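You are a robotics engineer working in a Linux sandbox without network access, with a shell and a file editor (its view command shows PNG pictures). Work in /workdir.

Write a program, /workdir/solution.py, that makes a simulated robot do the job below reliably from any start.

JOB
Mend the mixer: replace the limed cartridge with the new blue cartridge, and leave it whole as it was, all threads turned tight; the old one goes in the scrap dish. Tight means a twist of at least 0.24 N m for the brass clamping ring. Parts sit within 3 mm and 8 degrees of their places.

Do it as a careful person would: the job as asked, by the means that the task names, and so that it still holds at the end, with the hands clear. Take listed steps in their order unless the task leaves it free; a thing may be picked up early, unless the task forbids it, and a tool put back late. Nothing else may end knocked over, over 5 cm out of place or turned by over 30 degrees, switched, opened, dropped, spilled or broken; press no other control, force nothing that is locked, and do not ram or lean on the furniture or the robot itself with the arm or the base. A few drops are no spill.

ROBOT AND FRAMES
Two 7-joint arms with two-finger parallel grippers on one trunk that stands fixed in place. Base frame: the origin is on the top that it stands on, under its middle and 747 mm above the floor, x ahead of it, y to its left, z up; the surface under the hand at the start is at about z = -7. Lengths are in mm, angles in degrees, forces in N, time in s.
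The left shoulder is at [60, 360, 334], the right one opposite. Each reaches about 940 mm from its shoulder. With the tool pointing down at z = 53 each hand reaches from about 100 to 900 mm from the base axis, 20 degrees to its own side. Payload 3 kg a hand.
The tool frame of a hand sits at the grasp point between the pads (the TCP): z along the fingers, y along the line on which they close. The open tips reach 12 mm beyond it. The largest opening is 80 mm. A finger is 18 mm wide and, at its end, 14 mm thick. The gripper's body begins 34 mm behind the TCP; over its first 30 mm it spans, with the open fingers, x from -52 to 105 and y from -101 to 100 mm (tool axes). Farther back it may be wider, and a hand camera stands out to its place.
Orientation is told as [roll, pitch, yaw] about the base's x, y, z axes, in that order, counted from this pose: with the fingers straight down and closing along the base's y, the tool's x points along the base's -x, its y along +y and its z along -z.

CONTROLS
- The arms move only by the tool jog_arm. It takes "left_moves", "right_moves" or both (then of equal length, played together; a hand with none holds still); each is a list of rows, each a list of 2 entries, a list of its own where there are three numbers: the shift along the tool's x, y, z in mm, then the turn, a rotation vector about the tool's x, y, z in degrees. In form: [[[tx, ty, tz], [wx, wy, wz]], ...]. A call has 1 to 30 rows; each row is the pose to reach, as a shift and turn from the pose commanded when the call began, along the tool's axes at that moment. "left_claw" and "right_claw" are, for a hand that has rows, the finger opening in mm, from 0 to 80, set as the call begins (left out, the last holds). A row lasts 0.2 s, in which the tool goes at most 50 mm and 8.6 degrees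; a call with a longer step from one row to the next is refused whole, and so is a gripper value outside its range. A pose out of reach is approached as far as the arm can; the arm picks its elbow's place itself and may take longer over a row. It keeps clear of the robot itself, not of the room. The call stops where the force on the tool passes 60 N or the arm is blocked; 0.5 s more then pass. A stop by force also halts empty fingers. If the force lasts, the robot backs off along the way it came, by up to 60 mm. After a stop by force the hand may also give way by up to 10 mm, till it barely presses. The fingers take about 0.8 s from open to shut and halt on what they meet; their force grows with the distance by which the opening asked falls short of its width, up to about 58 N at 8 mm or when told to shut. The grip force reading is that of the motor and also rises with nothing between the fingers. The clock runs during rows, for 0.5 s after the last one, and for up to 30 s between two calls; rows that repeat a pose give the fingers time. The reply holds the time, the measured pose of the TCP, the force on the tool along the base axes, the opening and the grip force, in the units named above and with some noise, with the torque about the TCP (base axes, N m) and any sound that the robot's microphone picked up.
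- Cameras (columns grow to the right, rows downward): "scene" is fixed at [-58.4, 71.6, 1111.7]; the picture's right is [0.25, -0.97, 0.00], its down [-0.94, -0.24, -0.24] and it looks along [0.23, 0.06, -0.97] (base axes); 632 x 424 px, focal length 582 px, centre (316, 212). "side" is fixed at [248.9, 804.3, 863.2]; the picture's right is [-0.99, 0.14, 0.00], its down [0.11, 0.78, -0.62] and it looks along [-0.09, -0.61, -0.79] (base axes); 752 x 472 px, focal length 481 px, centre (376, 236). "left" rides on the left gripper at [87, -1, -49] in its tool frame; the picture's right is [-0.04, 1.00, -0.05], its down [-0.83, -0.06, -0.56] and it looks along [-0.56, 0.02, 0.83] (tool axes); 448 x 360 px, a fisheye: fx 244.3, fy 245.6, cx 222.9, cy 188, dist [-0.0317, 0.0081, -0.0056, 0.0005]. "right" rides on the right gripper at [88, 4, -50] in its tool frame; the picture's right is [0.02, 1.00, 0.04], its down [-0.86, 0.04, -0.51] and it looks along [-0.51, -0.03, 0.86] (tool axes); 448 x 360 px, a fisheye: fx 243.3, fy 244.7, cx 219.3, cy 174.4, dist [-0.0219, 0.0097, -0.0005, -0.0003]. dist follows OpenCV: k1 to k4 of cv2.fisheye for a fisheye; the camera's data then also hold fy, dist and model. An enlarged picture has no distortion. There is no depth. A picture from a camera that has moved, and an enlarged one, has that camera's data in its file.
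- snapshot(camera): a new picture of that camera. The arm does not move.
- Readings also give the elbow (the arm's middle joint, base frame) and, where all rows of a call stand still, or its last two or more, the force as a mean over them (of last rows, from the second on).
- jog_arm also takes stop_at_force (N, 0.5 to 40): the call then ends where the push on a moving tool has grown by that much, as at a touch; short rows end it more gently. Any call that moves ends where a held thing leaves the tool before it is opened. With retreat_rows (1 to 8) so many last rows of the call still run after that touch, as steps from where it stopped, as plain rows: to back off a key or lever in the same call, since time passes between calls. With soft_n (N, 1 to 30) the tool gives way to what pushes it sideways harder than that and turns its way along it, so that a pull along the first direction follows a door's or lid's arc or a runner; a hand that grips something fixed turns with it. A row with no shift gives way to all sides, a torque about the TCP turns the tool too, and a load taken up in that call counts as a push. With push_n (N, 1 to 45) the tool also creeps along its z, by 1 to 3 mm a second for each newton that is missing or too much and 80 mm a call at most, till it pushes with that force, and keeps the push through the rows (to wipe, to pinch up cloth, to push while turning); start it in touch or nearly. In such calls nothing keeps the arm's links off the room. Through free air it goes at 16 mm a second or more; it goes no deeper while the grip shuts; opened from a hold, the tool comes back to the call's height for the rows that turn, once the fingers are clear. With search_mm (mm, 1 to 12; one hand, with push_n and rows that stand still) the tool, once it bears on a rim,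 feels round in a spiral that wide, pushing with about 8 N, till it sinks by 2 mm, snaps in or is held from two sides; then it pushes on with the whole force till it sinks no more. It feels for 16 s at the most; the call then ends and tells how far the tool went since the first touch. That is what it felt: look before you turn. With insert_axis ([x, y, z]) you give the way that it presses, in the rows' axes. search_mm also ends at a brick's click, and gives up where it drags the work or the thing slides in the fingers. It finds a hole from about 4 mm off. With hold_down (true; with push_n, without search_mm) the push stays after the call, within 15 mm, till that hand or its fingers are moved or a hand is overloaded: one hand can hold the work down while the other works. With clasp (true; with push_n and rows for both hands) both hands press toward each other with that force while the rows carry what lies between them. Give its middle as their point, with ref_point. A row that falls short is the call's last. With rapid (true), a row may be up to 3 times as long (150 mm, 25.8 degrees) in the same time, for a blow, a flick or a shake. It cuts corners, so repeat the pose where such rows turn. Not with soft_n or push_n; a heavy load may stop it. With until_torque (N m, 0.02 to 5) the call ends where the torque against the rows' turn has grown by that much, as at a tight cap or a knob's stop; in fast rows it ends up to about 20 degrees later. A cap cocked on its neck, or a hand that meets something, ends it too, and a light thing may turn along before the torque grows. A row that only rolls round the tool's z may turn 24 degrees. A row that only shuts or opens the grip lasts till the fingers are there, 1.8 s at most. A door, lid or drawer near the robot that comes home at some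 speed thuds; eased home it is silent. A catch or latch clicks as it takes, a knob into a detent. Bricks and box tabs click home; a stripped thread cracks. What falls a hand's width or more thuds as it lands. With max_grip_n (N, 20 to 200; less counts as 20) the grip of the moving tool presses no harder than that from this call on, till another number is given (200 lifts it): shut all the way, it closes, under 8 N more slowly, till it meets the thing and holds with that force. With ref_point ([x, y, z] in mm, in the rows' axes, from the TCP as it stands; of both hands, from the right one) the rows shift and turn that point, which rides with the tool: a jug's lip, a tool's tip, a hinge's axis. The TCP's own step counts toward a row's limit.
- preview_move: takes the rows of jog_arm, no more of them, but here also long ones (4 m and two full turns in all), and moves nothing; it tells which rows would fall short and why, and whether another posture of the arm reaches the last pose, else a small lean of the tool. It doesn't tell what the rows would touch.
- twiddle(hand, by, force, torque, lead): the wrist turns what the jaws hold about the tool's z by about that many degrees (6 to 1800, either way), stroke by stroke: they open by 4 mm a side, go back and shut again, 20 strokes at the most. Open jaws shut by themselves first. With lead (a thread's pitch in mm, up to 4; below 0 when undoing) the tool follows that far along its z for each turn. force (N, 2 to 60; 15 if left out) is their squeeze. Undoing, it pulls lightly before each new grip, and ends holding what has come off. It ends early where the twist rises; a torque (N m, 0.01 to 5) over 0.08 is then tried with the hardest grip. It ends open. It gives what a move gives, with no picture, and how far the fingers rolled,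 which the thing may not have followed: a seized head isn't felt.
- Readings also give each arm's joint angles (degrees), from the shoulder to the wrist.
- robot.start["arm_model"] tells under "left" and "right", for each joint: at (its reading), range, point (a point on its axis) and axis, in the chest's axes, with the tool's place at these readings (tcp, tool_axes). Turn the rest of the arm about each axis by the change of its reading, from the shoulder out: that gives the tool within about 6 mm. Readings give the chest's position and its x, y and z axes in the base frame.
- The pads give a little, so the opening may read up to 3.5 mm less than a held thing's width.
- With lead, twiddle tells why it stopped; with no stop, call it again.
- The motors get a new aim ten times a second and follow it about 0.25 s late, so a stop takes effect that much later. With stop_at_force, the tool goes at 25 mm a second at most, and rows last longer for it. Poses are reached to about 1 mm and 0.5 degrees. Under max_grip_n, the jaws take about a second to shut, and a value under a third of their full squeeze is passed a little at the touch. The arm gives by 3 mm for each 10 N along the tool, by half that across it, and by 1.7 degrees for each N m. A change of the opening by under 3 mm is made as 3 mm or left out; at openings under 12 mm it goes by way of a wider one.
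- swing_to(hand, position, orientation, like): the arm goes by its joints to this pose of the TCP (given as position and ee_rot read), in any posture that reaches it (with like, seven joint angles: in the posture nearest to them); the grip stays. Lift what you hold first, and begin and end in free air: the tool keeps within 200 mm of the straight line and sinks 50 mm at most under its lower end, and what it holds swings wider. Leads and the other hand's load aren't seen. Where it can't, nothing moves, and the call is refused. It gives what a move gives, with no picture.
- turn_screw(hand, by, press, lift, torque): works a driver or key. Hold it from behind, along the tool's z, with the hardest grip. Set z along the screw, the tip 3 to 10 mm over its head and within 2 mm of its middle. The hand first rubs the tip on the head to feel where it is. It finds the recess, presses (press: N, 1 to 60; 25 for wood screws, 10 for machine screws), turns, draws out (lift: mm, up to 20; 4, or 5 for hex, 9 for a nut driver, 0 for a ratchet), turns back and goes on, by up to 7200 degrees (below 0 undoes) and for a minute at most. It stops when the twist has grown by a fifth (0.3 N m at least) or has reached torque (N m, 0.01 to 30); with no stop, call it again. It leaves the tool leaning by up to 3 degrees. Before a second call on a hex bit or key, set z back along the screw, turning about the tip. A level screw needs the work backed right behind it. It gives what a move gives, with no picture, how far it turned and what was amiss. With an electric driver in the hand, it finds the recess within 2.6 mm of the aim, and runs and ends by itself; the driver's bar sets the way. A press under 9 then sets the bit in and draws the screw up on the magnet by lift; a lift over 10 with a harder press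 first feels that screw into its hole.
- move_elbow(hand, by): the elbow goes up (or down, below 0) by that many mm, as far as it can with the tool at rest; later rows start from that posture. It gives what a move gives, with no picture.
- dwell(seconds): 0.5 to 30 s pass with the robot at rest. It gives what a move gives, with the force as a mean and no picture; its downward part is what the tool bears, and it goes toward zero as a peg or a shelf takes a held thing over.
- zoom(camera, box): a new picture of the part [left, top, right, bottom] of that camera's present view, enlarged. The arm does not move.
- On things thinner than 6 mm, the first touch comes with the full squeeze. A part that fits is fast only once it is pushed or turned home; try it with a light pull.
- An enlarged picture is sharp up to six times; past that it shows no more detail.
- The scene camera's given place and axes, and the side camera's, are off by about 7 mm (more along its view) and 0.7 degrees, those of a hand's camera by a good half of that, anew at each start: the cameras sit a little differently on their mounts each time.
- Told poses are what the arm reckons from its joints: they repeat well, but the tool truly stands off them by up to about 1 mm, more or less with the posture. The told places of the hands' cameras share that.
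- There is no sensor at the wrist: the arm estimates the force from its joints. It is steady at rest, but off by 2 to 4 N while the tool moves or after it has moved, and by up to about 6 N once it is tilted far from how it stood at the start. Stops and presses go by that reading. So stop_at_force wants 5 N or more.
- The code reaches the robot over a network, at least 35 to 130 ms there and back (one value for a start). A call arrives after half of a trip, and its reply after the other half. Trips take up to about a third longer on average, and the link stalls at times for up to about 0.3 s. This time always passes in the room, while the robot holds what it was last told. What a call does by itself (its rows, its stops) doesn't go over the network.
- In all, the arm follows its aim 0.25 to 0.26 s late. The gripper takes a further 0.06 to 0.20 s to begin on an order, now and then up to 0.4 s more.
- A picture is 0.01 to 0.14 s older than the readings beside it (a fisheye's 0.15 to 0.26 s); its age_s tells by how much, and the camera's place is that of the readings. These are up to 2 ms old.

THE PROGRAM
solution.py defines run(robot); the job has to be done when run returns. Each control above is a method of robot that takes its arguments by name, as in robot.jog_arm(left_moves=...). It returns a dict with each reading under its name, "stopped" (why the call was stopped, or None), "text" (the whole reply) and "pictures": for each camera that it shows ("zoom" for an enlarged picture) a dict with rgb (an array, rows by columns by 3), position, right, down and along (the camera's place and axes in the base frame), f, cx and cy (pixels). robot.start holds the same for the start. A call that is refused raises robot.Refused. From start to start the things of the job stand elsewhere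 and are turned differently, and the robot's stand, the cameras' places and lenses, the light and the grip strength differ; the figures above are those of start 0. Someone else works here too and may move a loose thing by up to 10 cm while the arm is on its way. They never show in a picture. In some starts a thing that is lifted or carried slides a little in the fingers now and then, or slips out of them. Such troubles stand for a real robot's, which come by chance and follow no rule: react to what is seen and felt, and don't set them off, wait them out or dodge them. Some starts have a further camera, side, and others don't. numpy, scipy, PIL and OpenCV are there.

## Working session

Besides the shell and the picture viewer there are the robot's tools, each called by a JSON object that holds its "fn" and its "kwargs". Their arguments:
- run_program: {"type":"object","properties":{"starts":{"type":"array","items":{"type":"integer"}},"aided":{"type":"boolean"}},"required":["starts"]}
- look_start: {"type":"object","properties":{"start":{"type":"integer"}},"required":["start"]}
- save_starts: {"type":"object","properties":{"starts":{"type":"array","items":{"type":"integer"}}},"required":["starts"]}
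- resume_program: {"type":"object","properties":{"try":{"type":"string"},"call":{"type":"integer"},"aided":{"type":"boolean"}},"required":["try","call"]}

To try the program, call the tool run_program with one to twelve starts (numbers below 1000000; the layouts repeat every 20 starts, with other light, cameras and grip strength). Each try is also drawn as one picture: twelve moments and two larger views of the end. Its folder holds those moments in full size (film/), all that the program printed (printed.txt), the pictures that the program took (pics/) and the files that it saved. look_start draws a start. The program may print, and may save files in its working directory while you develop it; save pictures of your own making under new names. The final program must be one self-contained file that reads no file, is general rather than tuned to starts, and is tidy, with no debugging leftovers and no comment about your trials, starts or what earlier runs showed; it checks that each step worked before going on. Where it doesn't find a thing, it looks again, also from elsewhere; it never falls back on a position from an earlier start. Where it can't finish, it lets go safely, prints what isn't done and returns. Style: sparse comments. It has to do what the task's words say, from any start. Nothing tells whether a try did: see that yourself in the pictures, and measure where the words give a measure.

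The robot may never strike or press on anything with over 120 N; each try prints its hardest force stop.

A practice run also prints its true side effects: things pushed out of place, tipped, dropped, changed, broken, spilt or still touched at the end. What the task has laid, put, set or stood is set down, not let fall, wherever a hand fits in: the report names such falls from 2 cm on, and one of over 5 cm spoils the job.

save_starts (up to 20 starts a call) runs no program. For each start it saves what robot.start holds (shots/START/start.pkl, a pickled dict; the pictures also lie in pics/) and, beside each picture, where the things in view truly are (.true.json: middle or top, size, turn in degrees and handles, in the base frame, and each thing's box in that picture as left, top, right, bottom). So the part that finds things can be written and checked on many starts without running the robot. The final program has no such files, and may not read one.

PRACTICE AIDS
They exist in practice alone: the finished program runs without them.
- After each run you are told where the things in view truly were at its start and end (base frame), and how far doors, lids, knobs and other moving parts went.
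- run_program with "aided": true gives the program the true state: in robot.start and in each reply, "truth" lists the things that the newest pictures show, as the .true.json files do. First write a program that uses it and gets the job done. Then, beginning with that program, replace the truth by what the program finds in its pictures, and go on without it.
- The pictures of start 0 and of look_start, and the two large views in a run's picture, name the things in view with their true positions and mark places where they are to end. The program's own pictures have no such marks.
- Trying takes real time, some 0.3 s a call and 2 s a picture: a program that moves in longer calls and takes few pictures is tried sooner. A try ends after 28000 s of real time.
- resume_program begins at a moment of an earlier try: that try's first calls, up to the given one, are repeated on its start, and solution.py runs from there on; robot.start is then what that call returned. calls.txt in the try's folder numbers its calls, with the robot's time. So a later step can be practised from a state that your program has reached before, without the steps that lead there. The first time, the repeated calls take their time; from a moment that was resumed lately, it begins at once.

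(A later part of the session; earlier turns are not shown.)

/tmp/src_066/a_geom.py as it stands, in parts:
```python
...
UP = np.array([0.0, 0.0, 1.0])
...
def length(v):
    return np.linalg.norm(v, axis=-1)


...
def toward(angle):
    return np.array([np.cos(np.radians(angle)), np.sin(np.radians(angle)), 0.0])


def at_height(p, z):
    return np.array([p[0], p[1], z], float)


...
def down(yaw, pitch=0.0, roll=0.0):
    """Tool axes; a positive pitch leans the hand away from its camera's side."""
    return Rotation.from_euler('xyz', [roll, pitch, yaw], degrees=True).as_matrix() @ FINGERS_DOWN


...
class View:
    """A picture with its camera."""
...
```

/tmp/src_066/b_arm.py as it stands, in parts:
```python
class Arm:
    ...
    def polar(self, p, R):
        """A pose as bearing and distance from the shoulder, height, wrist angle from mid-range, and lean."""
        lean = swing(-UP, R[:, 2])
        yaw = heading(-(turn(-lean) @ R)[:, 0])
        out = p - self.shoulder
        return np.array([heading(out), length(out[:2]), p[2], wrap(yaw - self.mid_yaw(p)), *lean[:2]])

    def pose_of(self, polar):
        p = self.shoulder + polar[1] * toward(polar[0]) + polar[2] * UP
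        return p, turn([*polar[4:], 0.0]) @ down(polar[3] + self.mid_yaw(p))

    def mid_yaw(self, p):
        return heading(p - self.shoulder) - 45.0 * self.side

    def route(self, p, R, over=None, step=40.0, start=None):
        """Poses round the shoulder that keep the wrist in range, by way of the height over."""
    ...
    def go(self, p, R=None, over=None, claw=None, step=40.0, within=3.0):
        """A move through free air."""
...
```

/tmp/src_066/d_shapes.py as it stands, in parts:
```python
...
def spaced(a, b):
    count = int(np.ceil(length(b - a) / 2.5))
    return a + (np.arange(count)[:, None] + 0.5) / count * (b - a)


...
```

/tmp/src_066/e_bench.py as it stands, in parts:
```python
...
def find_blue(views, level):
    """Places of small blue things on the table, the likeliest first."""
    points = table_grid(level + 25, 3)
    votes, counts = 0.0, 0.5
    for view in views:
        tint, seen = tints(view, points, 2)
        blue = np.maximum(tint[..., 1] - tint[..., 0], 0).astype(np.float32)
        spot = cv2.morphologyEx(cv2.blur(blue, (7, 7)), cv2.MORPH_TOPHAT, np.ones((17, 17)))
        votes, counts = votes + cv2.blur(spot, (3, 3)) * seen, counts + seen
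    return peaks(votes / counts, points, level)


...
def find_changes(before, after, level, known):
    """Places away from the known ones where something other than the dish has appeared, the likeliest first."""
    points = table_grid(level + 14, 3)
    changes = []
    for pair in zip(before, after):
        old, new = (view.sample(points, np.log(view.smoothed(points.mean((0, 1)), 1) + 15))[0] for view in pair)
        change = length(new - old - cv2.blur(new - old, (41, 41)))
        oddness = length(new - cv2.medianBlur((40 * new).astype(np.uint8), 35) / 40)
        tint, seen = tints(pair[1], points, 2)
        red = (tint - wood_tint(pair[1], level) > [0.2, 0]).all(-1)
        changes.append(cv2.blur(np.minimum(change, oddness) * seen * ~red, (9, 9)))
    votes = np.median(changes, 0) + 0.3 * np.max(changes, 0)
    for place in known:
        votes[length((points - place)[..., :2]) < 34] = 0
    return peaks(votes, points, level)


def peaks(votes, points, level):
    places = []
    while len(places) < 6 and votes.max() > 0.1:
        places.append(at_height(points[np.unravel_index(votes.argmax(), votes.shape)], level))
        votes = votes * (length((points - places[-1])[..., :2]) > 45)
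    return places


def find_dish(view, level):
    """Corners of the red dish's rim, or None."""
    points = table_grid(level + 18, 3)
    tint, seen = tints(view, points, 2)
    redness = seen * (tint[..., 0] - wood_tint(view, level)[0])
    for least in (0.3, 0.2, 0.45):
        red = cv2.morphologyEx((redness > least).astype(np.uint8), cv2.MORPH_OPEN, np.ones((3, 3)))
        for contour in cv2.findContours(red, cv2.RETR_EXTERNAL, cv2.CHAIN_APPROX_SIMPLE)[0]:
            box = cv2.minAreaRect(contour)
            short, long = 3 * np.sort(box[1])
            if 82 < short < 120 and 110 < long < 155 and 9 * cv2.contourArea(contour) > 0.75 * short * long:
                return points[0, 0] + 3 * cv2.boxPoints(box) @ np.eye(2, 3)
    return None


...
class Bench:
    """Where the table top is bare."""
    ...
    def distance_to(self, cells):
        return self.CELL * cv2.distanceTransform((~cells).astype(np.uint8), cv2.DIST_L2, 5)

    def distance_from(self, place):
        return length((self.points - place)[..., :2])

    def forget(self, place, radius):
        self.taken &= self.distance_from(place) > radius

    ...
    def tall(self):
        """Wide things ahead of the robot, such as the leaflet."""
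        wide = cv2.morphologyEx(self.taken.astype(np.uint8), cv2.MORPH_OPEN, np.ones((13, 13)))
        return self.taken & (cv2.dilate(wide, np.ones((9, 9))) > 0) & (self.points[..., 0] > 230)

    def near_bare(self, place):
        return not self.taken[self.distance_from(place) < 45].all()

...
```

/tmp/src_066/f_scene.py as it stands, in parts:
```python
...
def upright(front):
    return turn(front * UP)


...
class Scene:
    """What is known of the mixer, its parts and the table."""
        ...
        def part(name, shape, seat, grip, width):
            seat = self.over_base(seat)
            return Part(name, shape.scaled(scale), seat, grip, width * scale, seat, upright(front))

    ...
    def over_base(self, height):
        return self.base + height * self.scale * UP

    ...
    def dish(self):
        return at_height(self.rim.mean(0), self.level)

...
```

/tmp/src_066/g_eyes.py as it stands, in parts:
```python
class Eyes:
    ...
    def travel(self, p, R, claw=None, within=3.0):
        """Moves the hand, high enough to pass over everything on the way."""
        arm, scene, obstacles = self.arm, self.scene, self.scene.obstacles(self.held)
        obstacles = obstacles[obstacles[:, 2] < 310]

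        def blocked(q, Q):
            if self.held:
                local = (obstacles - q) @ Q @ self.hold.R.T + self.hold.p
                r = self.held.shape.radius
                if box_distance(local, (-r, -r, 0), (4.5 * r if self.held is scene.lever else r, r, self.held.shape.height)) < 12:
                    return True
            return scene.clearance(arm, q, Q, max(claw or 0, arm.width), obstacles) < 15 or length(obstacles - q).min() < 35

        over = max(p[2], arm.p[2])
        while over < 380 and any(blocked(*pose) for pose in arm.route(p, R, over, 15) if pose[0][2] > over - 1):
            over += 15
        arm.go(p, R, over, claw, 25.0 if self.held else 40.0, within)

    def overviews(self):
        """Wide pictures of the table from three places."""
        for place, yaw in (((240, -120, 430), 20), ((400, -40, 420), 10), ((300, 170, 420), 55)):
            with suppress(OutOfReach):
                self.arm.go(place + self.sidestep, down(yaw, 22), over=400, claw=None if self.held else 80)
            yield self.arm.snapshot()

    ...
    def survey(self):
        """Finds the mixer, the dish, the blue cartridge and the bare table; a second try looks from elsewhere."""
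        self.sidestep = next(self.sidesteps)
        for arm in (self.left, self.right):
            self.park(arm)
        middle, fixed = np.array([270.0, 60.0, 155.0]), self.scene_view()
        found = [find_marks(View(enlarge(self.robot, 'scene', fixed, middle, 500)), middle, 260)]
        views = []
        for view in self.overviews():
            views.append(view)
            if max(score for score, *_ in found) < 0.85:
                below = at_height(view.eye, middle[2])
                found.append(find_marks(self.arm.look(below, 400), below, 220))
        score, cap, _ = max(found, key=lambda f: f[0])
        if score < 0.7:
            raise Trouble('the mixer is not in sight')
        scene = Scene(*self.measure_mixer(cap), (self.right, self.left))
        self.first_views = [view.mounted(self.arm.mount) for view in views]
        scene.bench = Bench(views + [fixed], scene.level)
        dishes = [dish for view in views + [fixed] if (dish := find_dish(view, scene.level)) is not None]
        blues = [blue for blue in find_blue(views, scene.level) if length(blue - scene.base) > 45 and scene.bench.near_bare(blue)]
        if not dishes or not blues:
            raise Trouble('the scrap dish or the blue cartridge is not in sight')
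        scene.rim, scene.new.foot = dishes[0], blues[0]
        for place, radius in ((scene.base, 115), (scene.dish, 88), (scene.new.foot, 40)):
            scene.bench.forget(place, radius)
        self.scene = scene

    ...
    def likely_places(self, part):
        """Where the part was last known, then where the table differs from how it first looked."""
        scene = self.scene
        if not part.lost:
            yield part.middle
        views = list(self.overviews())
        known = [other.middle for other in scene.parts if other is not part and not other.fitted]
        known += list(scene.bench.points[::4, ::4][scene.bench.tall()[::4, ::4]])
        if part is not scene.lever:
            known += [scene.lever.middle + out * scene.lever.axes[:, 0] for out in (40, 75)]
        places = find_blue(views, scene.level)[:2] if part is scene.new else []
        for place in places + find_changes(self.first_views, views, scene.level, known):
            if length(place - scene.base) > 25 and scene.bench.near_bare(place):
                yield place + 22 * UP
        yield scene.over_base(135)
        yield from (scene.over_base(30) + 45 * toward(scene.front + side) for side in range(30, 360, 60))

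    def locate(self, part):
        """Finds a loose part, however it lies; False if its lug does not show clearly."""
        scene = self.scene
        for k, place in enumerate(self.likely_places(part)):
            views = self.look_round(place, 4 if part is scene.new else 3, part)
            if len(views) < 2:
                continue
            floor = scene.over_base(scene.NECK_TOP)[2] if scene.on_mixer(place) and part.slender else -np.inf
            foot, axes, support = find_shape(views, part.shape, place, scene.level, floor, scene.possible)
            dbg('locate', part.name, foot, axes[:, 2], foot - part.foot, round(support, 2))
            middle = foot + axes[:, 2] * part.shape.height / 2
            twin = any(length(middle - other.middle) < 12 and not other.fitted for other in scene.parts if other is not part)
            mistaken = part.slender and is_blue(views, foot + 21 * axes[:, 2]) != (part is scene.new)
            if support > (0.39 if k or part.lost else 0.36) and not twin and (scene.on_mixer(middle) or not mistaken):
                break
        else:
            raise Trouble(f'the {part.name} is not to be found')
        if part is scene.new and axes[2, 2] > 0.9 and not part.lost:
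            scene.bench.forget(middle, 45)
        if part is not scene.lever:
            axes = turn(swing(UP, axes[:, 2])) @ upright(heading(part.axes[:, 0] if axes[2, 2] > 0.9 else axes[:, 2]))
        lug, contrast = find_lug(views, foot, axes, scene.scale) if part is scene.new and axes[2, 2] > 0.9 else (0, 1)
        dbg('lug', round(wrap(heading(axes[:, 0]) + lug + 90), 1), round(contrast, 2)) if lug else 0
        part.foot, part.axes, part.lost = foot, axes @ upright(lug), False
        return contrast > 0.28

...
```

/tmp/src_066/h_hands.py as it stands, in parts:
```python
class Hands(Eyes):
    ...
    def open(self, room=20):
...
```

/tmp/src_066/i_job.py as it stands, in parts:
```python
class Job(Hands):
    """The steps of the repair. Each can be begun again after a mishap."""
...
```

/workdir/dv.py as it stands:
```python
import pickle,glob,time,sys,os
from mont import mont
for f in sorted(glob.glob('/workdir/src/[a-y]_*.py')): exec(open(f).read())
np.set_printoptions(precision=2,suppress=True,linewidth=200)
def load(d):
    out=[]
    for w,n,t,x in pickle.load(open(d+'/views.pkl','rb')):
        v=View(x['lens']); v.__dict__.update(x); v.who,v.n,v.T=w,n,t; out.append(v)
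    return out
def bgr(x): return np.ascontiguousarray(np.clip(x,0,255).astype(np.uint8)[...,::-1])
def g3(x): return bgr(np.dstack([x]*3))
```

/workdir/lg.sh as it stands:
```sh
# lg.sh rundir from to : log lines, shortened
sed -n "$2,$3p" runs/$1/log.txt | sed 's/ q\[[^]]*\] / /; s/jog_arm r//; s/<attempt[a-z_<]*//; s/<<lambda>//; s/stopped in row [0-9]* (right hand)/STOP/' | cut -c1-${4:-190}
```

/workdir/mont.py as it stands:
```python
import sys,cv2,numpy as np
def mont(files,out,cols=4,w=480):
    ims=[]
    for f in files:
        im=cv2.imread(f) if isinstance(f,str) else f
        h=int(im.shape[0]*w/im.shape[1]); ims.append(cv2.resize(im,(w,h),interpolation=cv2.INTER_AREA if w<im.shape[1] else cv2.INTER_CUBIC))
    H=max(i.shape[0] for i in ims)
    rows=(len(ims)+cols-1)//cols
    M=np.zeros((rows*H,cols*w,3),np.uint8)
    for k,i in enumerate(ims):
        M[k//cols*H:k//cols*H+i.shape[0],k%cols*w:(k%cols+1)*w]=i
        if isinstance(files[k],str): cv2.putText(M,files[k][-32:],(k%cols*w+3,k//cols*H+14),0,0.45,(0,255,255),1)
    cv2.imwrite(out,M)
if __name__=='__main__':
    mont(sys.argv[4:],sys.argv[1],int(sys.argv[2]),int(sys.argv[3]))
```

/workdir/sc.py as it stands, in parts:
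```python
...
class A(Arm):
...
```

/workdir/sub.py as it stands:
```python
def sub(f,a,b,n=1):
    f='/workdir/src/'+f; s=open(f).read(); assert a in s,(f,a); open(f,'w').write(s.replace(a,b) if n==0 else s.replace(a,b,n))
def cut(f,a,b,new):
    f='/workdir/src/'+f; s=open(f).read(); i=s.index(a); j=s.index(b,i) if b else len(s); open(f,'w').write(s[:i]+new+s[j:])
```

View /workdir/start0/pics/000_side.png

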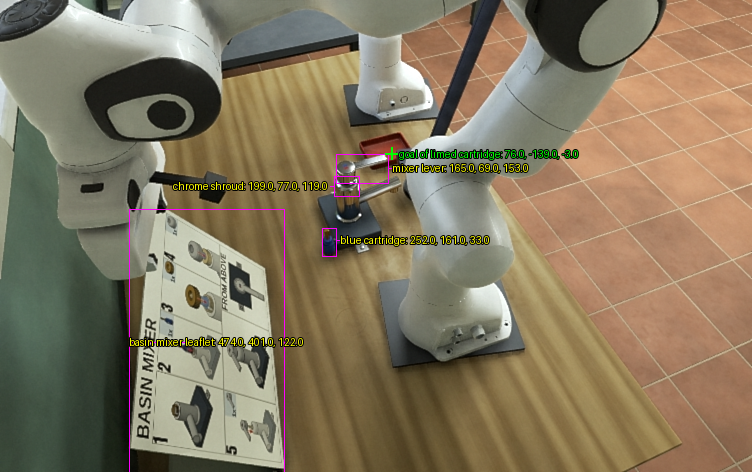

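```bash
cd /workdir && ls runs | tail -14; d=$(ls -d runs/066_*114); grep -n "^####" $d/log.txt | cut -c1-170 | head -40; cat t38.py t41.py
```

```text
065_start112
065_start113
066_start114
066_start115
066_start116
066_start117
066_start118
066_start119
066_start120
066_start121
066_start122
066_start123
066_start124
066_start125
40:#### cap0 [249.  158.6 154.5] 0.948 felt 154.5
41:#### cap [249.  158.6 154.5] 192.1 0.948 0.17 8
44:#### plan lever 0 slants [0, 0] tilt 0 [425.  35.  12.] [ 0.  0. 16.]
52:####   loose lever 4 0 pop
55:#### ! step: the lever does not come up
80:#### locate lever [  31.7 -266.    11.3] [ 0.2 -0.9  0.4] [-217.1 -424.2 -151.1] 0.24
91:#### ! step: the right hand was stopped in row 10 (right hand): the force on the tool passed its limit at 156 N (the readings are from after the stop); the c
119:#### locate lever [ 142.3 -274.5   29. ] [-0.9 -0.  -0.5] [-106.5 -432.7 -133.4] 0.28
169:#### locate lever [-16.1   5.7   6.7] [-0.2 -0.4  0.9] [-264.9 -152.5 -155.7] 0.32
183:#### locate lever [  55.2 -285.3   -4.2] [0. 0. 1.] [-193.5 -443.5 -166.6] 0.21
198:#### locate lever [ 141.8 -297.2   11.1] [ 0.1 -1.   0. ] [-107.  -455.4 -151.3] 0.25
220:#### locate lever [249.3 158.8 130. ] [-0. -0.  1.] [  0.6   0.6 -32.4] 0.56
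223:#### plan lever 0 slants [1, 0] tilt 0 [425.  35.  12.] [ 0.  0. 16.]
232:####   loose lever 6 0 
236:####   hold 19 [ 0.   0.1 -0.3] [ 0.  -0.4 -0.8] 0.53 0.2
242:####   hold 19 [ 0.  -0.3 -0.5] [ 0.  -1.2 -0. ] 0.57 0.4
249:####   set 0.1
256:#### plan shroud 0 slants [0, 0] tilt 0 [350. -70.  12.] [ 0.  0. 16.]
266:####   loose shroud 4 0 pop
273:####   hold 24 [ 0.8 -0.  -0.7] [-0.  -0.7 -0. ] 0.61 0.3
280:####   hold 24 [ 0.9 -0.1 -0.3] [-0.  -0.6 -0. ] 0.64 0.2
287:####   set 0.2
293:#### plan ring 0 slants [0, 0] tilt 0 [535.  50.  12.] [ 0.  0. 16.]
343:####   undone 6
347:####   hold 20 [-0.8 -0.4  6.8] [-0.  -0.1 -0. ] 0.63 3.9
353:####   hold 20 [ 0.   0.5 -0.6] [-0.1  0.7  0. ] 0.67 0.4
359:####   set -1.4
365:#### plan limed cartridge 5 slants [0, 0] tilt 0 [140. -28.  58.] [ 0.  0. 59.]
377:####   loose limed cartridge 9 3.2 
381:####   hold 12 [-1.8  0.5  1.5] [-0.6 -2.4 -1.2] 0.66 1.0
386:####   hold 12 [-1.9  0.1  1.5] [-0.2 -2.2 -0.5] 0.71 0.9
388:#### dish [142.5 -28.5  13.2] [ 3.  0. 18.]
394:####   hold 12 [ 0.1 -0.1  0.3] [-0.  -3.6 -0. ] 0.67 0.8
402:####   set 1.1
418:#### locate limed cartridge [139.  -28.3  -1.1] [0. 0. 1.] [-3.  -1.  -1.4] 0.5
420:#### dish [142.5 -24.   13.2] [ 0.   4.5 18. ]
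433:#### locate blue cartridge [244.3  13.2  -4.7] [0. 0. 1.] [1.3 1.2 0.1] 0.6
434:#### lug 141.1 0.79
437:#### plan blue cartridge 4 slants [0, 0] tilt 0 [249. 159. 133.] [ 0.  0. 59.]
440:####   still blue cartridge [ 0.1  0.5 -0.1] 0.65
from sc import *
ims=[]
for d in sys.argv[1:]:
    h,sc,arm,V=rebuild(d,40); ov=[v for v in V if v.who.startswith('overviews')]
    t=time.time(); ob=sc.obstacles(); t=time.time()-t
    print(d,len(ob),round(t,3),'blue',np.round(find_blue(ov[:3],sc.level))[:3,:2].tolist(),V[8].T['blue cartridge']['centre'])
    if len(ov)>5: print('   ch',np.round(find_changes(ov[:3],ov[3:6],sc.level,list(sc.bench.points[::4,::4][sc.bench.tall()[::4,::4]])))[:,:2].tolist())
    ims.append(g3(100*sc.bench.taken+120*sc.bench.tall()).transpose(1,0,2)[::-1,::-1].copy())
mont(ims,'/tmp/m.png',4,340)
from dv import *
O=pickle.load(open('/tmp/votes.pkl','rb'))
rows=[]
for o in O:
    p=table_grid(o['level'],3); v=o['v']*(o['D']>8); c=o['c']; r=55 if 'lever' in o['name'] else 35
    d=length((p-c)[...,:2]); tv=v[d<r].max(); far=length((p-o['base'])[...,:2])
    fv=v*(d>r+40)*(far>25); k=np.unravel_index(fv.argmax(),v.shape); ff=(fv*(far>200)).max()
    kind='mixer' if c[2]>80 else 'dish' if length((c-o['dish'])[:2])<50 else 'table'
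    rows.append((kind,tv,fv.max(),ff,length((c-o['last'])[:2]),length((o['last']-o['base'])[:2]),o['run'],o['name'],far[k],o['v'][d<r].max()))
for kind in ('table','dish','mixer'):
    R=[r for r in rows if r[0]==kind]; print(kind,len(R))
    for i,n in ((1,'true'),(2,'false'),(3,'false far'),(4,'dist'),(5,'slip from axis')): print('  ',n,np.percentile([r[i] for r in R],[0,5,25,50,75,95,100]))
for r in rows:
    if r[0]!='mixer' and r[1]<r[2]: print(r[6],r[7],r[0],'true %.2f (%.2f) false %.2f at %.0f'%(r[1],r[9],r[2],r[8]))
```

```bash
cd /workdir && sh lg.sh 066_start114 52 95 250; cat sc.py dv.py; python3 t38.py 066_start114 066_start115 066_start116 066_start117 066_start118 066_start119 066_start120 066_start121
```

```text
####   loose lever 4 0 pop
47 lift_clear<pick_up<lift_for<put_aside  t59.2  p[249.3, 158.3, 178.9] [0.1, 0.1, 12.1] F[-0.6, 1.1, -0.3] Tz-0.35 w0.0/29.5 STOP: the held thing left the tool; the commanded pose is now the measured  
        T mixer lever [218.0, 150.0, 142.0] y-75.0 t0 z[129.0, 155.0]
#### ! step: the lever does not come up
48 park<recover jog_arm l t60.0  p[400.2, 449.6, 589.7] [0.0, 0.0, 0.0] F[-0.1, 1.4, -0.9] Tz0.13 w79.9/0.0  
49 recover  t61.3  p[248.9, 158.0, 240.2] [0.1, 0.1, 12.0] F[-0.5, -0.2, 0.0] Tz-0.08 w0.0/30.0  
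50 overviews<likely_places<locate<take_off  t64.4 {'right_claw': 80.0} p[238.9, -120.5, 429.8] [0.2, 21.9, 20.0] F[0.7, 1.0, -0.4] Tz-0.04 w79.9/0.1  
51 overviews<likely_places<locate<take_off snapshot
52 overviews<likely_places<locate<take_off  t66.6 {'right_claw': 80.0} p[400.1, -40.5, 419.4] [-0.2, 22.0, 9.7] F[-0.8, -1.2, 0.8] Tz-0.3 w79.9/0.1  
53 overviews<likely_places<locate<take_off snapshot
54 overviews<likely_places<locate<take_off  t69.2 {'right_claw': 80.0} p[299.3, 169.8, 420.0] [-0.1, 22.1, 54.9] F[-0.6, 0.1, 0.3] Tz0.03 w79.9/0.0  
55 overviews<likely_places<locate<take_off snapshot
56 look_round<locate<take_off preview_move right every row is in reach
57 travel<look_round<locate<take_off  t76.8 {'right_claw': 80.0} p[117.6, -142.5, 122.0] [0.1, 45.1, 60.2] F[-0.6, 0.2, 0.7] Tz0.17 w79.9/0.1  
58 look_round<locate<take_off zoom
59 look_round<locate<take_off preview_move right right hand would fall short: row 10, 11 (row 10: the arm would meet the robot's body; short by 23.0 mm and 12.0 degrees; no clear posture reaches the 
60 look_round<locate<take_off preview_move right right hand would fall short: row 6, 7, 8, 9, 10, 11, 12, 13, 14 (row 6: joint 2, 4 at its end (1 is at the shoulder); short by 25.0 mm and 11.0 degree
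61 look_round<locate<take_off preview_move right right hand would fall short: row 4, 5, 6, 7, 8, 9 (row 4: the arm would meet the robot's body; short by 10.0 mm and 5.0 degrees; another posture of th
62 look_round<locate<take_off preview_move right every row is in reach
63 travel<look_round<locate<take_off  t80.5 {'right_claw': 80.0} p[195.7, -268.8, 122.5] [0.0, 44.9, 0.0] F[0.6, -1.1, -1.5] Tz-0.14 w79.9/0.1  
64 look_round<locate<take_off zoom
65 look_round<locate<take_off preview_move right right hand would fall short: row 10, 11, 12 (row 10: the arm would meet the robot's body; short by 23.0 mm and 9.0 degrees; no clear posture reaches t
66 look_round<locate<take_off preview_move right right hand would fall short: row 4, 5, 6, 7, 8, 9, 10, 11, 12 (row 4: the arm would meet the robot's body; short by 34.0 mm and 9.0 degrees; no clear 
67 look_round<locate<take_off preview_move right right hand would fall short: row 3, 4, 5, 6, 7, 8, 9 (row 3: the arm would meet the robot's body; short by 28.0 mm and 9.0 degrees; no clear posture r
68 look_round<locate<take_off preview_move right right hand would fall short: row 6, 7, 8, 9, 10, 11, 12 (row 6: joint 2, 4 at its end (1 is at the shoulder); short by 16.0 mm and 7.0 degrees; anothe
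69 look_round<locate<take_off preview_move right every row is in reach
70 travel<look_round<locate<take_off  t86.2 {'right_claw': 80.0} p[51.5, -510.5, 266.5] [0.5, 45.0, -89.6] F[1.3, -1.0, 0.7] Tz0.15 w79.9/0.1  
71 look_round<locate<take_off zoom
#### locate lever [  31.7 -266.    11.3] [ 0.2 -0.9  0.4] [-217.1 -424.2 -151.1] 0.24
72 look_round<locate<take_off  t100.6  p[51.4, -510.2, 360.1] [0.1, 44.8, -89.8] F[0.7, -0.5, -0.8] Tz-0.11 w79.9/0.0  
73 look_round<locate<take_off swing_to r t103.8 {'hand': 'right', 'position': [380, -100, 380], 'orientation': [0, 0, 84], 'like': [39, -25, 0, 137, 0, 70, -45]} p[380.2, -99.8, 379.8] [0.1, 0.0, 84.2] F[-0.6, -2.2, 1.6] Tz-0.03 w79.9/0.0  
74 look_round<locate<take_off preview_move right every row is in reach
75 travel<look_round<locate<take_off  t107.9 {'right_claw': 80.0} p[730.2, -95.8, 153.0] [-0.2, 10.0, 99.5] F[0.6, -1.2, -0.1] Tz0.03 w79.9/0.1  
76 look_round<locate<take_off zoom
77 look_round<locate<take_off preview_move right every row is in reach
78 travel<look_round<locate<take_off  t111.5 {'right_claw': 80.0} p[680.7, 12.5, 123.1] [0.0, 45.0, 149.7] F[1.8, 2.2, 0.8] Tz-0.08 w79.9/0.0  
79 look_round<locate<take_off zoom
80 look_round<locate<take_off preview_move right every row is in reach
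81 travel<look_round<locate<take_off  t114.5 {'right_claw': 80.0} p[771.2, -14.7, 291.7] [3.6, 32.4, 165.0] F[-2.7, 1.4, 1.5] Tz-0.15 w79.9/0.0 STOP: the force on the tool passed its limit at 156 N (the readings are fr 
#### ! step: the right hand was STOP: the force on the tool passed its limit at 156 N (the readings are from after the stop); the c
82 park<recover jog_arm l t115.3  p[400.6, 449.3, 589.7] [0.0, 0.0, 0.0] F[-0.3, -0.9, 0.3] Tz0.15 w79.9/0.0  
83 open<recover  t116.0 {'right_claw': 80.0} p[771.1, -14.7, 291.7] [3.6, 32.4, 165.0] F[-2.5, 1.5, 1.8] Tz-0.13 w79.9/0.1  
84 recover  t117.2  p[771.5, -14.6, 351.2] [4.0, 31.8, 165.1] F[1.9, 1.0, 0.5] Tz-0.2 w79.9/0.1  
85 overviews<likely_places<locate<take_off  t122.7 {'right_claw': 80.0} p[241.4, -118.8, 435.4] [-0.1, 22.7, 20.0] F[0.3, 0.1, 0.4] Tz-0.04 w79.9/0.0  
from dv import *
class A(Arm):
    def __init__(s,side):
        s.side=side; s.shoulder=np.array([60.,360*side,0]); s.aim=(np.array([300.,0,300]),down(0))
def rebuild(d,call=10**9):
    V=load('runs/'+d); L=open('runs/'+d+'/log.txt').read()
    import re
    c=[float(x) for x in re.search(r'#### cap \[(.*)\] (\S+) (\S+)',L).expand(r'\1 \2 \3').split()]
    ov=[v for v in V if v.who.startswith('overviews')][:3]; fixed=[v for v in V if v.who.startswith('scene_view')][0]
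    arm=A(-1); sc=Scene(np.array(c[:3]),c[3],c[4],(arm,A(1)))
    T0=V[8].T; T=[v for v in V if v.n<=call][-1].T
    sc.bench=Bench(ov+[fixed],sc.level); D=T['scrap dish']; sc.rim=at_height(D['top'],sc.level+18)+np.array([[62,47,0],[-62,47,0],[-62,-47,0],[62,-47,0]])@upright(D['yaw']).T
    for place, radius in ((sc.base, 115), (sc.dish, 88), (np.array(T0['blue cartridge']['centre']), 45)): sc.bench.forget(place, radius)
    for p,n in zip(sc.parts,('mixer lever','chrome shroud','brass clamping ring','limed cartridge','blue cartridge')):
        if n in T and T[n]['centre'][2]<70:
            p.foot=at_height(T[n]['centre'],sc.level); p.axes=upright(T[n]['yaw']-90); p.fitted=False
            if p is sc.lever: p.foot=p.foot-33*sc.scale*p.axes[:,0]
    h=Job.__new__(Job); h.arm,h.scene,h.failed_grips=arm,sc,[]
    return h,sc,arm,V
import pickle,glob,time,sys,os
from mont import mont
for f in sorted(glob.glob('/workdir/src/[a-y]_*.py')): exec(open(f).read())
np.set_printoptions(precision=2,suppress=True,linewidth=200)
def load(d):
    out=[]
    for w,n,t,x in pickle.load(open(d+'/views.pkl','rb')):
        v=View(x['lens']); v.__dict__.update(x); v.who,v.n,v.T=w,n,t; out.append(v)
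    return out
def bgr(x): return np.ascontiguousarray(np.clip(x,0,255).astype(np.uint8)[...,::-1])
def g3(x): return bgr(np.dstack([x]*3))
066_start114 2549 0.003 blue [[243.0, 12.0], [249.0, 159.0]] [246.0, 14.0, 31.0]
   ch [[246.0, 15.0], [48.0, -273.0], [213.0, 180.0], [810.0, -54.0], [261.0, 183.0], [18.0, -3.0]]
066_start115 2318 0.003 blue [[246.0, 213.0]] [244.0, 221.0, 34.0]
066_start116 2273 0.003 blue [[219.0, -183.0], [306.0, -48.0], [324.0, 39.0]] [216.0, -183.0, 35.0]
   ch [[336.0, 159.0], [285.0, -9.0], [261.0, 42.0], [261.0, 159.0], [-9.0, -567.0], [327.0, -30.0]]
066_start117 2690 0.002 blue [[390.0, -9.0], [288.0, -9.0], [270.0, 72.0]] [391.0, -10.0, 35.0]
066_start118 2635 0.002 blue [[309.0, 78.0], [192.0, 123.0], [381.0, 330.0]] [315.0, 83.0, 35.0]
066_start119 2195 0.002 blue [[156.0, 60.0], [285.0, -12.0], [339.0, 102.0]] [153.0, 62.0, 32.0]
   ch [[294.0, -114.0], [465.0, -21.0], [426.0, 99.0], [414.0, -186.0], [261.0, 210.0], [315.0, 78.0]]
066_start120 2632 0.002 blue [[252.0, 156.0]] [252.0, 161.0, 33.0]
066_start121 2507 0.002 blue [[324.0, 114.0], [264.0, 150.0], [-54.0, -24.0]] [325.0, 117.0, 29.0]
   ch [[246.0, -30.0], [204.0, -12.0], [258.0, 222.0], [267.0, 168.0], [216.0, 168.0], [243.0, 15.0]]
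```

View /tmp/m.png

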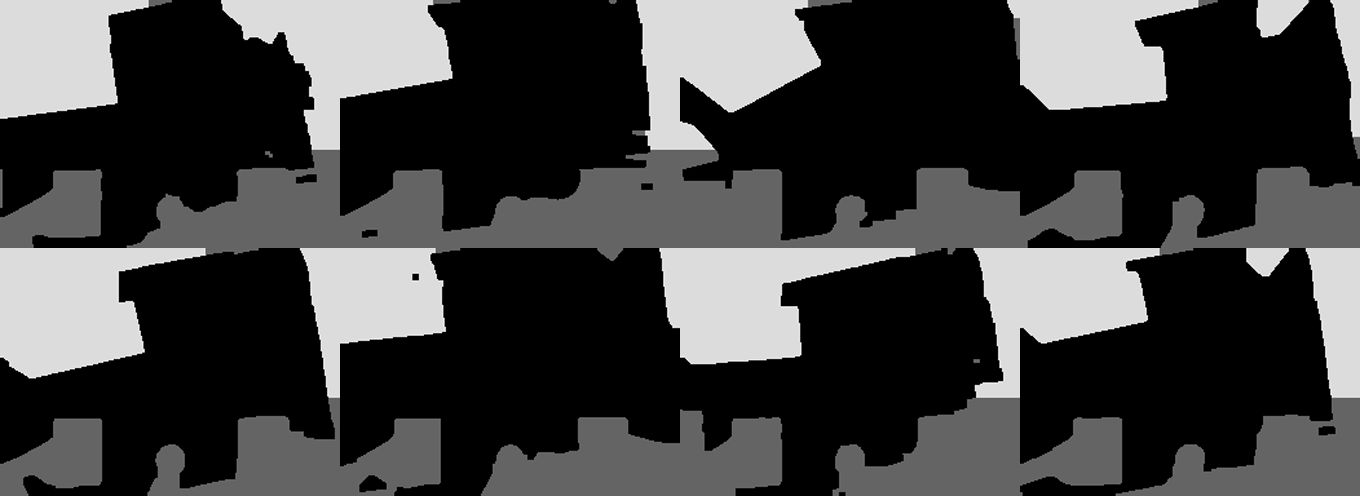

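```bash
cd /workdir && cat t40.py; cat > /tmp/p.py <<'EOF'
import sys; sys.path.insert(0,'/workdir')
from sub import *
cut('e_bench.py','def peaks(','def find_dish(','''def peaks(votes, points, level):
    spots = []
    while len(spots) < 8 and votes.max() > 0.1:
        place = at_height(points[np.unravel_index(votes.argmax(), votes.shape)], level)
        spots.append((votes.max(), place))
        votes = votes * (length((points - place)[..., :2]) > 45)
    return spots


''')
sub('e_bench.py','"""Places of small blue things on the table, the likeliest first."""','"""Strengths and places of small blue spots on the table, the strongest first."""')
sub('e_bench.py','"""Places away from the known ones where something other than the dish has appeared, the likeliest first."""','"""Strengths and places of what has appeared away from the known places, other than the dish."""')
cut('e_bench.py','    def near_bare(',None,'''    def bare_share(self, place):
        return 1 - self.taken[self.distance_from(place) < 45].mean()

    def walls(self):
        """Points round the table's outline ahead of the robot; a wall may stand anywhere beyond it."""
        outline = cv2.convexHull(self.points[~self.taken][:, :2].astype(np.float32))[:, 0]
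        edge = np.vstack([spaced(outline[k - 1], outline[k]) for k in range(len(outline))])[::10]
        return [(x, y, z) for x, y in edge[edge[:, 0] > 150] for z in range(50, 750, 50)]

    def obstacles(self):
        """Points along the borders of what is not bare table."""
        low, high = (self.points[::3, ::3][(cells & (self.distance_to(~cells) < depth))[::3, ::3]]
                     for cells, depth in ((self.taken, 50), (self.tall(), 20)))
        return np.vstack([self.walls(), low + 20 * UP] + [high + z * UP for z in range(50, 300, 60)])
''')
sub('g_eyes.py',"[blue for blue in find_blue(views, scene.level) if length(blue - scene.base) > 45 and scene.bench.near_bare(blue)]","[blue for _, blue in find_blue(views, scene.level) if length(blue - scene.base) > 45 and scene.bench.bare_share(blue)]")
cut('g_eyes.py','        places = find_blue(views, scene.level)[:2]','    def locate(','''        spots = find_changes(self.first_views, views, scene.level, known)
        if part is scene.new:
            spots += [(10 * vote, place) for vote, place in find_blue(views, scene.level)[:2]]
        guesses = [(vote * scene.bench.bare_share(place) / (1 + (length(place - part.middle) / 500) ** 2), place + 22 * UP)
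                   for vote, place in spots if length(place - scene.base) > 25]
        guesses += [(0.35, scene.over_base(135))]
        guesses += [(0.2, scene.over_base(30) + 45 * toward(scene.front + side)) for side in range(30, 360, 60)]
        yield from (place for vote, place in sorted(guesses, key=lambda guess: -guess[0]) if vote > 0.04)

''')
sub('g_eyes.py','"""Where the part was last known, then where the table differs from how it first looked."""','"""Where the part was last known; then where the table has changed, and on and round the mixer."""')
sub('g_eyes.py',"        obstacles = obstacles[obstacles[:, 2] < 310]\n","")
cut('g_eyes.py','        over = max(p[2], arm.p[2])','    def overviews(','''        over, step = max(p[2], arm.p[2]), 25.0 if self.held else 40.0
        while any(blocked(*pose) for pose in arm.route(p, R, over, 15) if pose[0][2] > over - 1):
            if over > 380:
                hub = np.array([360.0, 40.0 * arm.side, 400.0])
                arm.go(hub, arm.pose_of(np.r_[arm.polar(hub, R)[:3], arm.polar(p, R)[3:]])[1], over, claw, step)
                break
            over += 15
        arm.go(p, R, over, claw, step, within)

''')
EOF
python3 /tmp/p.py; sh b.sh
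```

```text
from sc import *
import dv
EV=pickle.load(open('/tmp/lost.pkl','rb'))
def mk(d):
    v=View(d['lens']); v.__dict__.update(d); return v
NAMES=('mixer lever','chrome shroud','brass clamping ring','limed cartridge','blue cartridge')
keep={}
def pk(votes,points,level): keep['v'],keep['p']=votes,points; return []
dv.peaks=pk
B={}; out=[]
for e in EV:
    sc=Scene(*e['cap'],(A(-1),A(1))); first=[mk(d) for d in e['first']]; views=[mk(d) for d in e['views']]; T=e['T']
    if e['run'] not in B:
        b=Bench(first+[mk(e['fixed'])],sc.level)
        for place,r in ((sc.base,115),(np.array(e['T0']['scrap dish']['top']),88),(np.array(e['T0']['blue cartridge']['centre']),40)): b.forget(place,r)
        B[e['run']]=b
    b=B[e['run']]; known=[]
    for n in NAMES:
        if n!=e['name'] and n in T and length((np.array(T[n]['centre'])-sc.base)[:2])>40:
            c=np.array(T[n]['centre']); known+= [c+o*toward(T[n]['yaw']-90) for o in (-33,7,42)] if n==NAMES[0] else [c]
    if e['name']!=NAMES[0]: pass
    find_changes(first,views,sc.level,known)
    v,p=keep['v'],keep['p']; D=cv2.resize(b.distance_to(b.taken),v.shape[::-1])
    out.append(dict(run=e['run'],name=e['name'],v=v.astype(np.float32),D=D,level=sc.level,base=sc.base,front=sc.front,c=np.array(T[e['name']]['centre']),last=e['last'],dish=np.array(T['scrap dish']['top'])))
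pickle.dump(out,open('/tmp/votes.pkl','wb'))
```

```bash
cd /workdir && python3 - <<'EOF'
from sub import *
sub('g_eyes.py',"arm.go(hub, arm.pose_of(np.r_[arm.polar(hub, R)[:3], arm.polar(p, R)[3:]])[1], over, claw, step)","arm.go(hub, down(arm.mid_yaw(hub)), over, claw, step)")
EOF
sh b.sh; cat > t42.py <<'EOF'
from sc import *
from multiprocessing import Pool
EV=pickle.load(open('/tmp/lost.pkl','rb'))
def mk(d):
    v=View(d['lens']); v.__dict__.update(d); return v
NAMES=('mixer lever','chrome shroud','brass clamping ring','limed cartridge','blue cartridge')
def one(i):
    e=EV[i]
    sc=Scene(*e['cap'],(A(-1),A(1))); first=[mk(d) for d in e['first']]; views=[mk(d) for d in e['views']]; T=e['T']
    b=sc.bench=Bench(first+[mk(e['fixed'])],sc.level)
    for place,r in ((sc.base,115),(np.array(e['T0']['scrap dish']['top']),88),(np.array(e['T0']['blue cartridge']['centre']),40)): b.forget(place,r)
    for p,n in zip(sc.parts,NAMES):
        if n==e['name']: part=p; p.lost=True; p.fitted=False; p.foot=np.array(e['last'])-p.shape.height/2*UP
        elif n in T and length((np.array(T[n]['centre'])-sc.base)[:2])>40:
            p.foot=at_height(T[n]['centre'],sc.level); p.axes=upright(T[n]['yaw']-90); p.fitted=False
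            if p is sc.lever: p.foot=p.foot-33*sc.scale*p.axes[:,0]
    h=Job.__new__(Job); h.scene=sc; h.first_views=first; h.overviews=lambda: views
    pl=list(h.likely_places(part)); c=np.array(T[e['name']]['centre']); r=55 if 'lever' in e['name'] else 38
    ok=[k for k,q in enumerate(pl) if length((q-c)[:2])<r and abs(q[2]-c[2])<60]
    kind='mixer' if c[2]>80 else 'table'
    k=ok[0] if ok else -1
    return e['run'],e['name'],kind,k,len(pl),c,[q[:2].round().tolist() for q in pl[:k] if length((q-sc.base)[:2])>200]
R=Pool(4).map(one,range(len(EV)))
for kind in('table','mixer'): print(kind,np.unique([r[3] for r in R if r[2]==kind],return_counts=True))
for r in R:
    if r[3]<0 or r[3]>1 or r[6]: print(*r)
EOF
time python3 t42.py
```

```text
table (array([-1,  0,  1,  2,  3,  4]), array([  2, 136,   5,   1,   1,   2]))
mixer (array([-1,  0,  1,  3,  6]), array([1, 2, 1, 1, 1]))
054_start73 chrome shroud table -1 14 [462.  48.  25.] [[399.0, -24.0]]
054_start73 limed cartridge mixer 6 14 [292. 170. 121.] [[507.0, -33.0]]
056_start77 brass clamping ring table -1 14 [ 471. -120.    6.] [[552.0, -162.0]]
058_start76 limed cartridge table 2 13 [ 151. -310.    9.] []
058_start77 brass clamping ring mixer -1 14 [249.  28. 184.] [[375.0, -171.0]]
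060_start78 limed cartridge table 4 14 [126.  92.   9.] []
060_start80 limed cartridge table 3 12 [57. 11.  5.] []
060_start84 limed cartridge table 4 14 [244. 131.  11.] []
066_start122 brass clamping ring mixer 3 13 [265. 209. 116.] []
real	3m13.399s
user	6m13.183s
sys	0m4.043s
```

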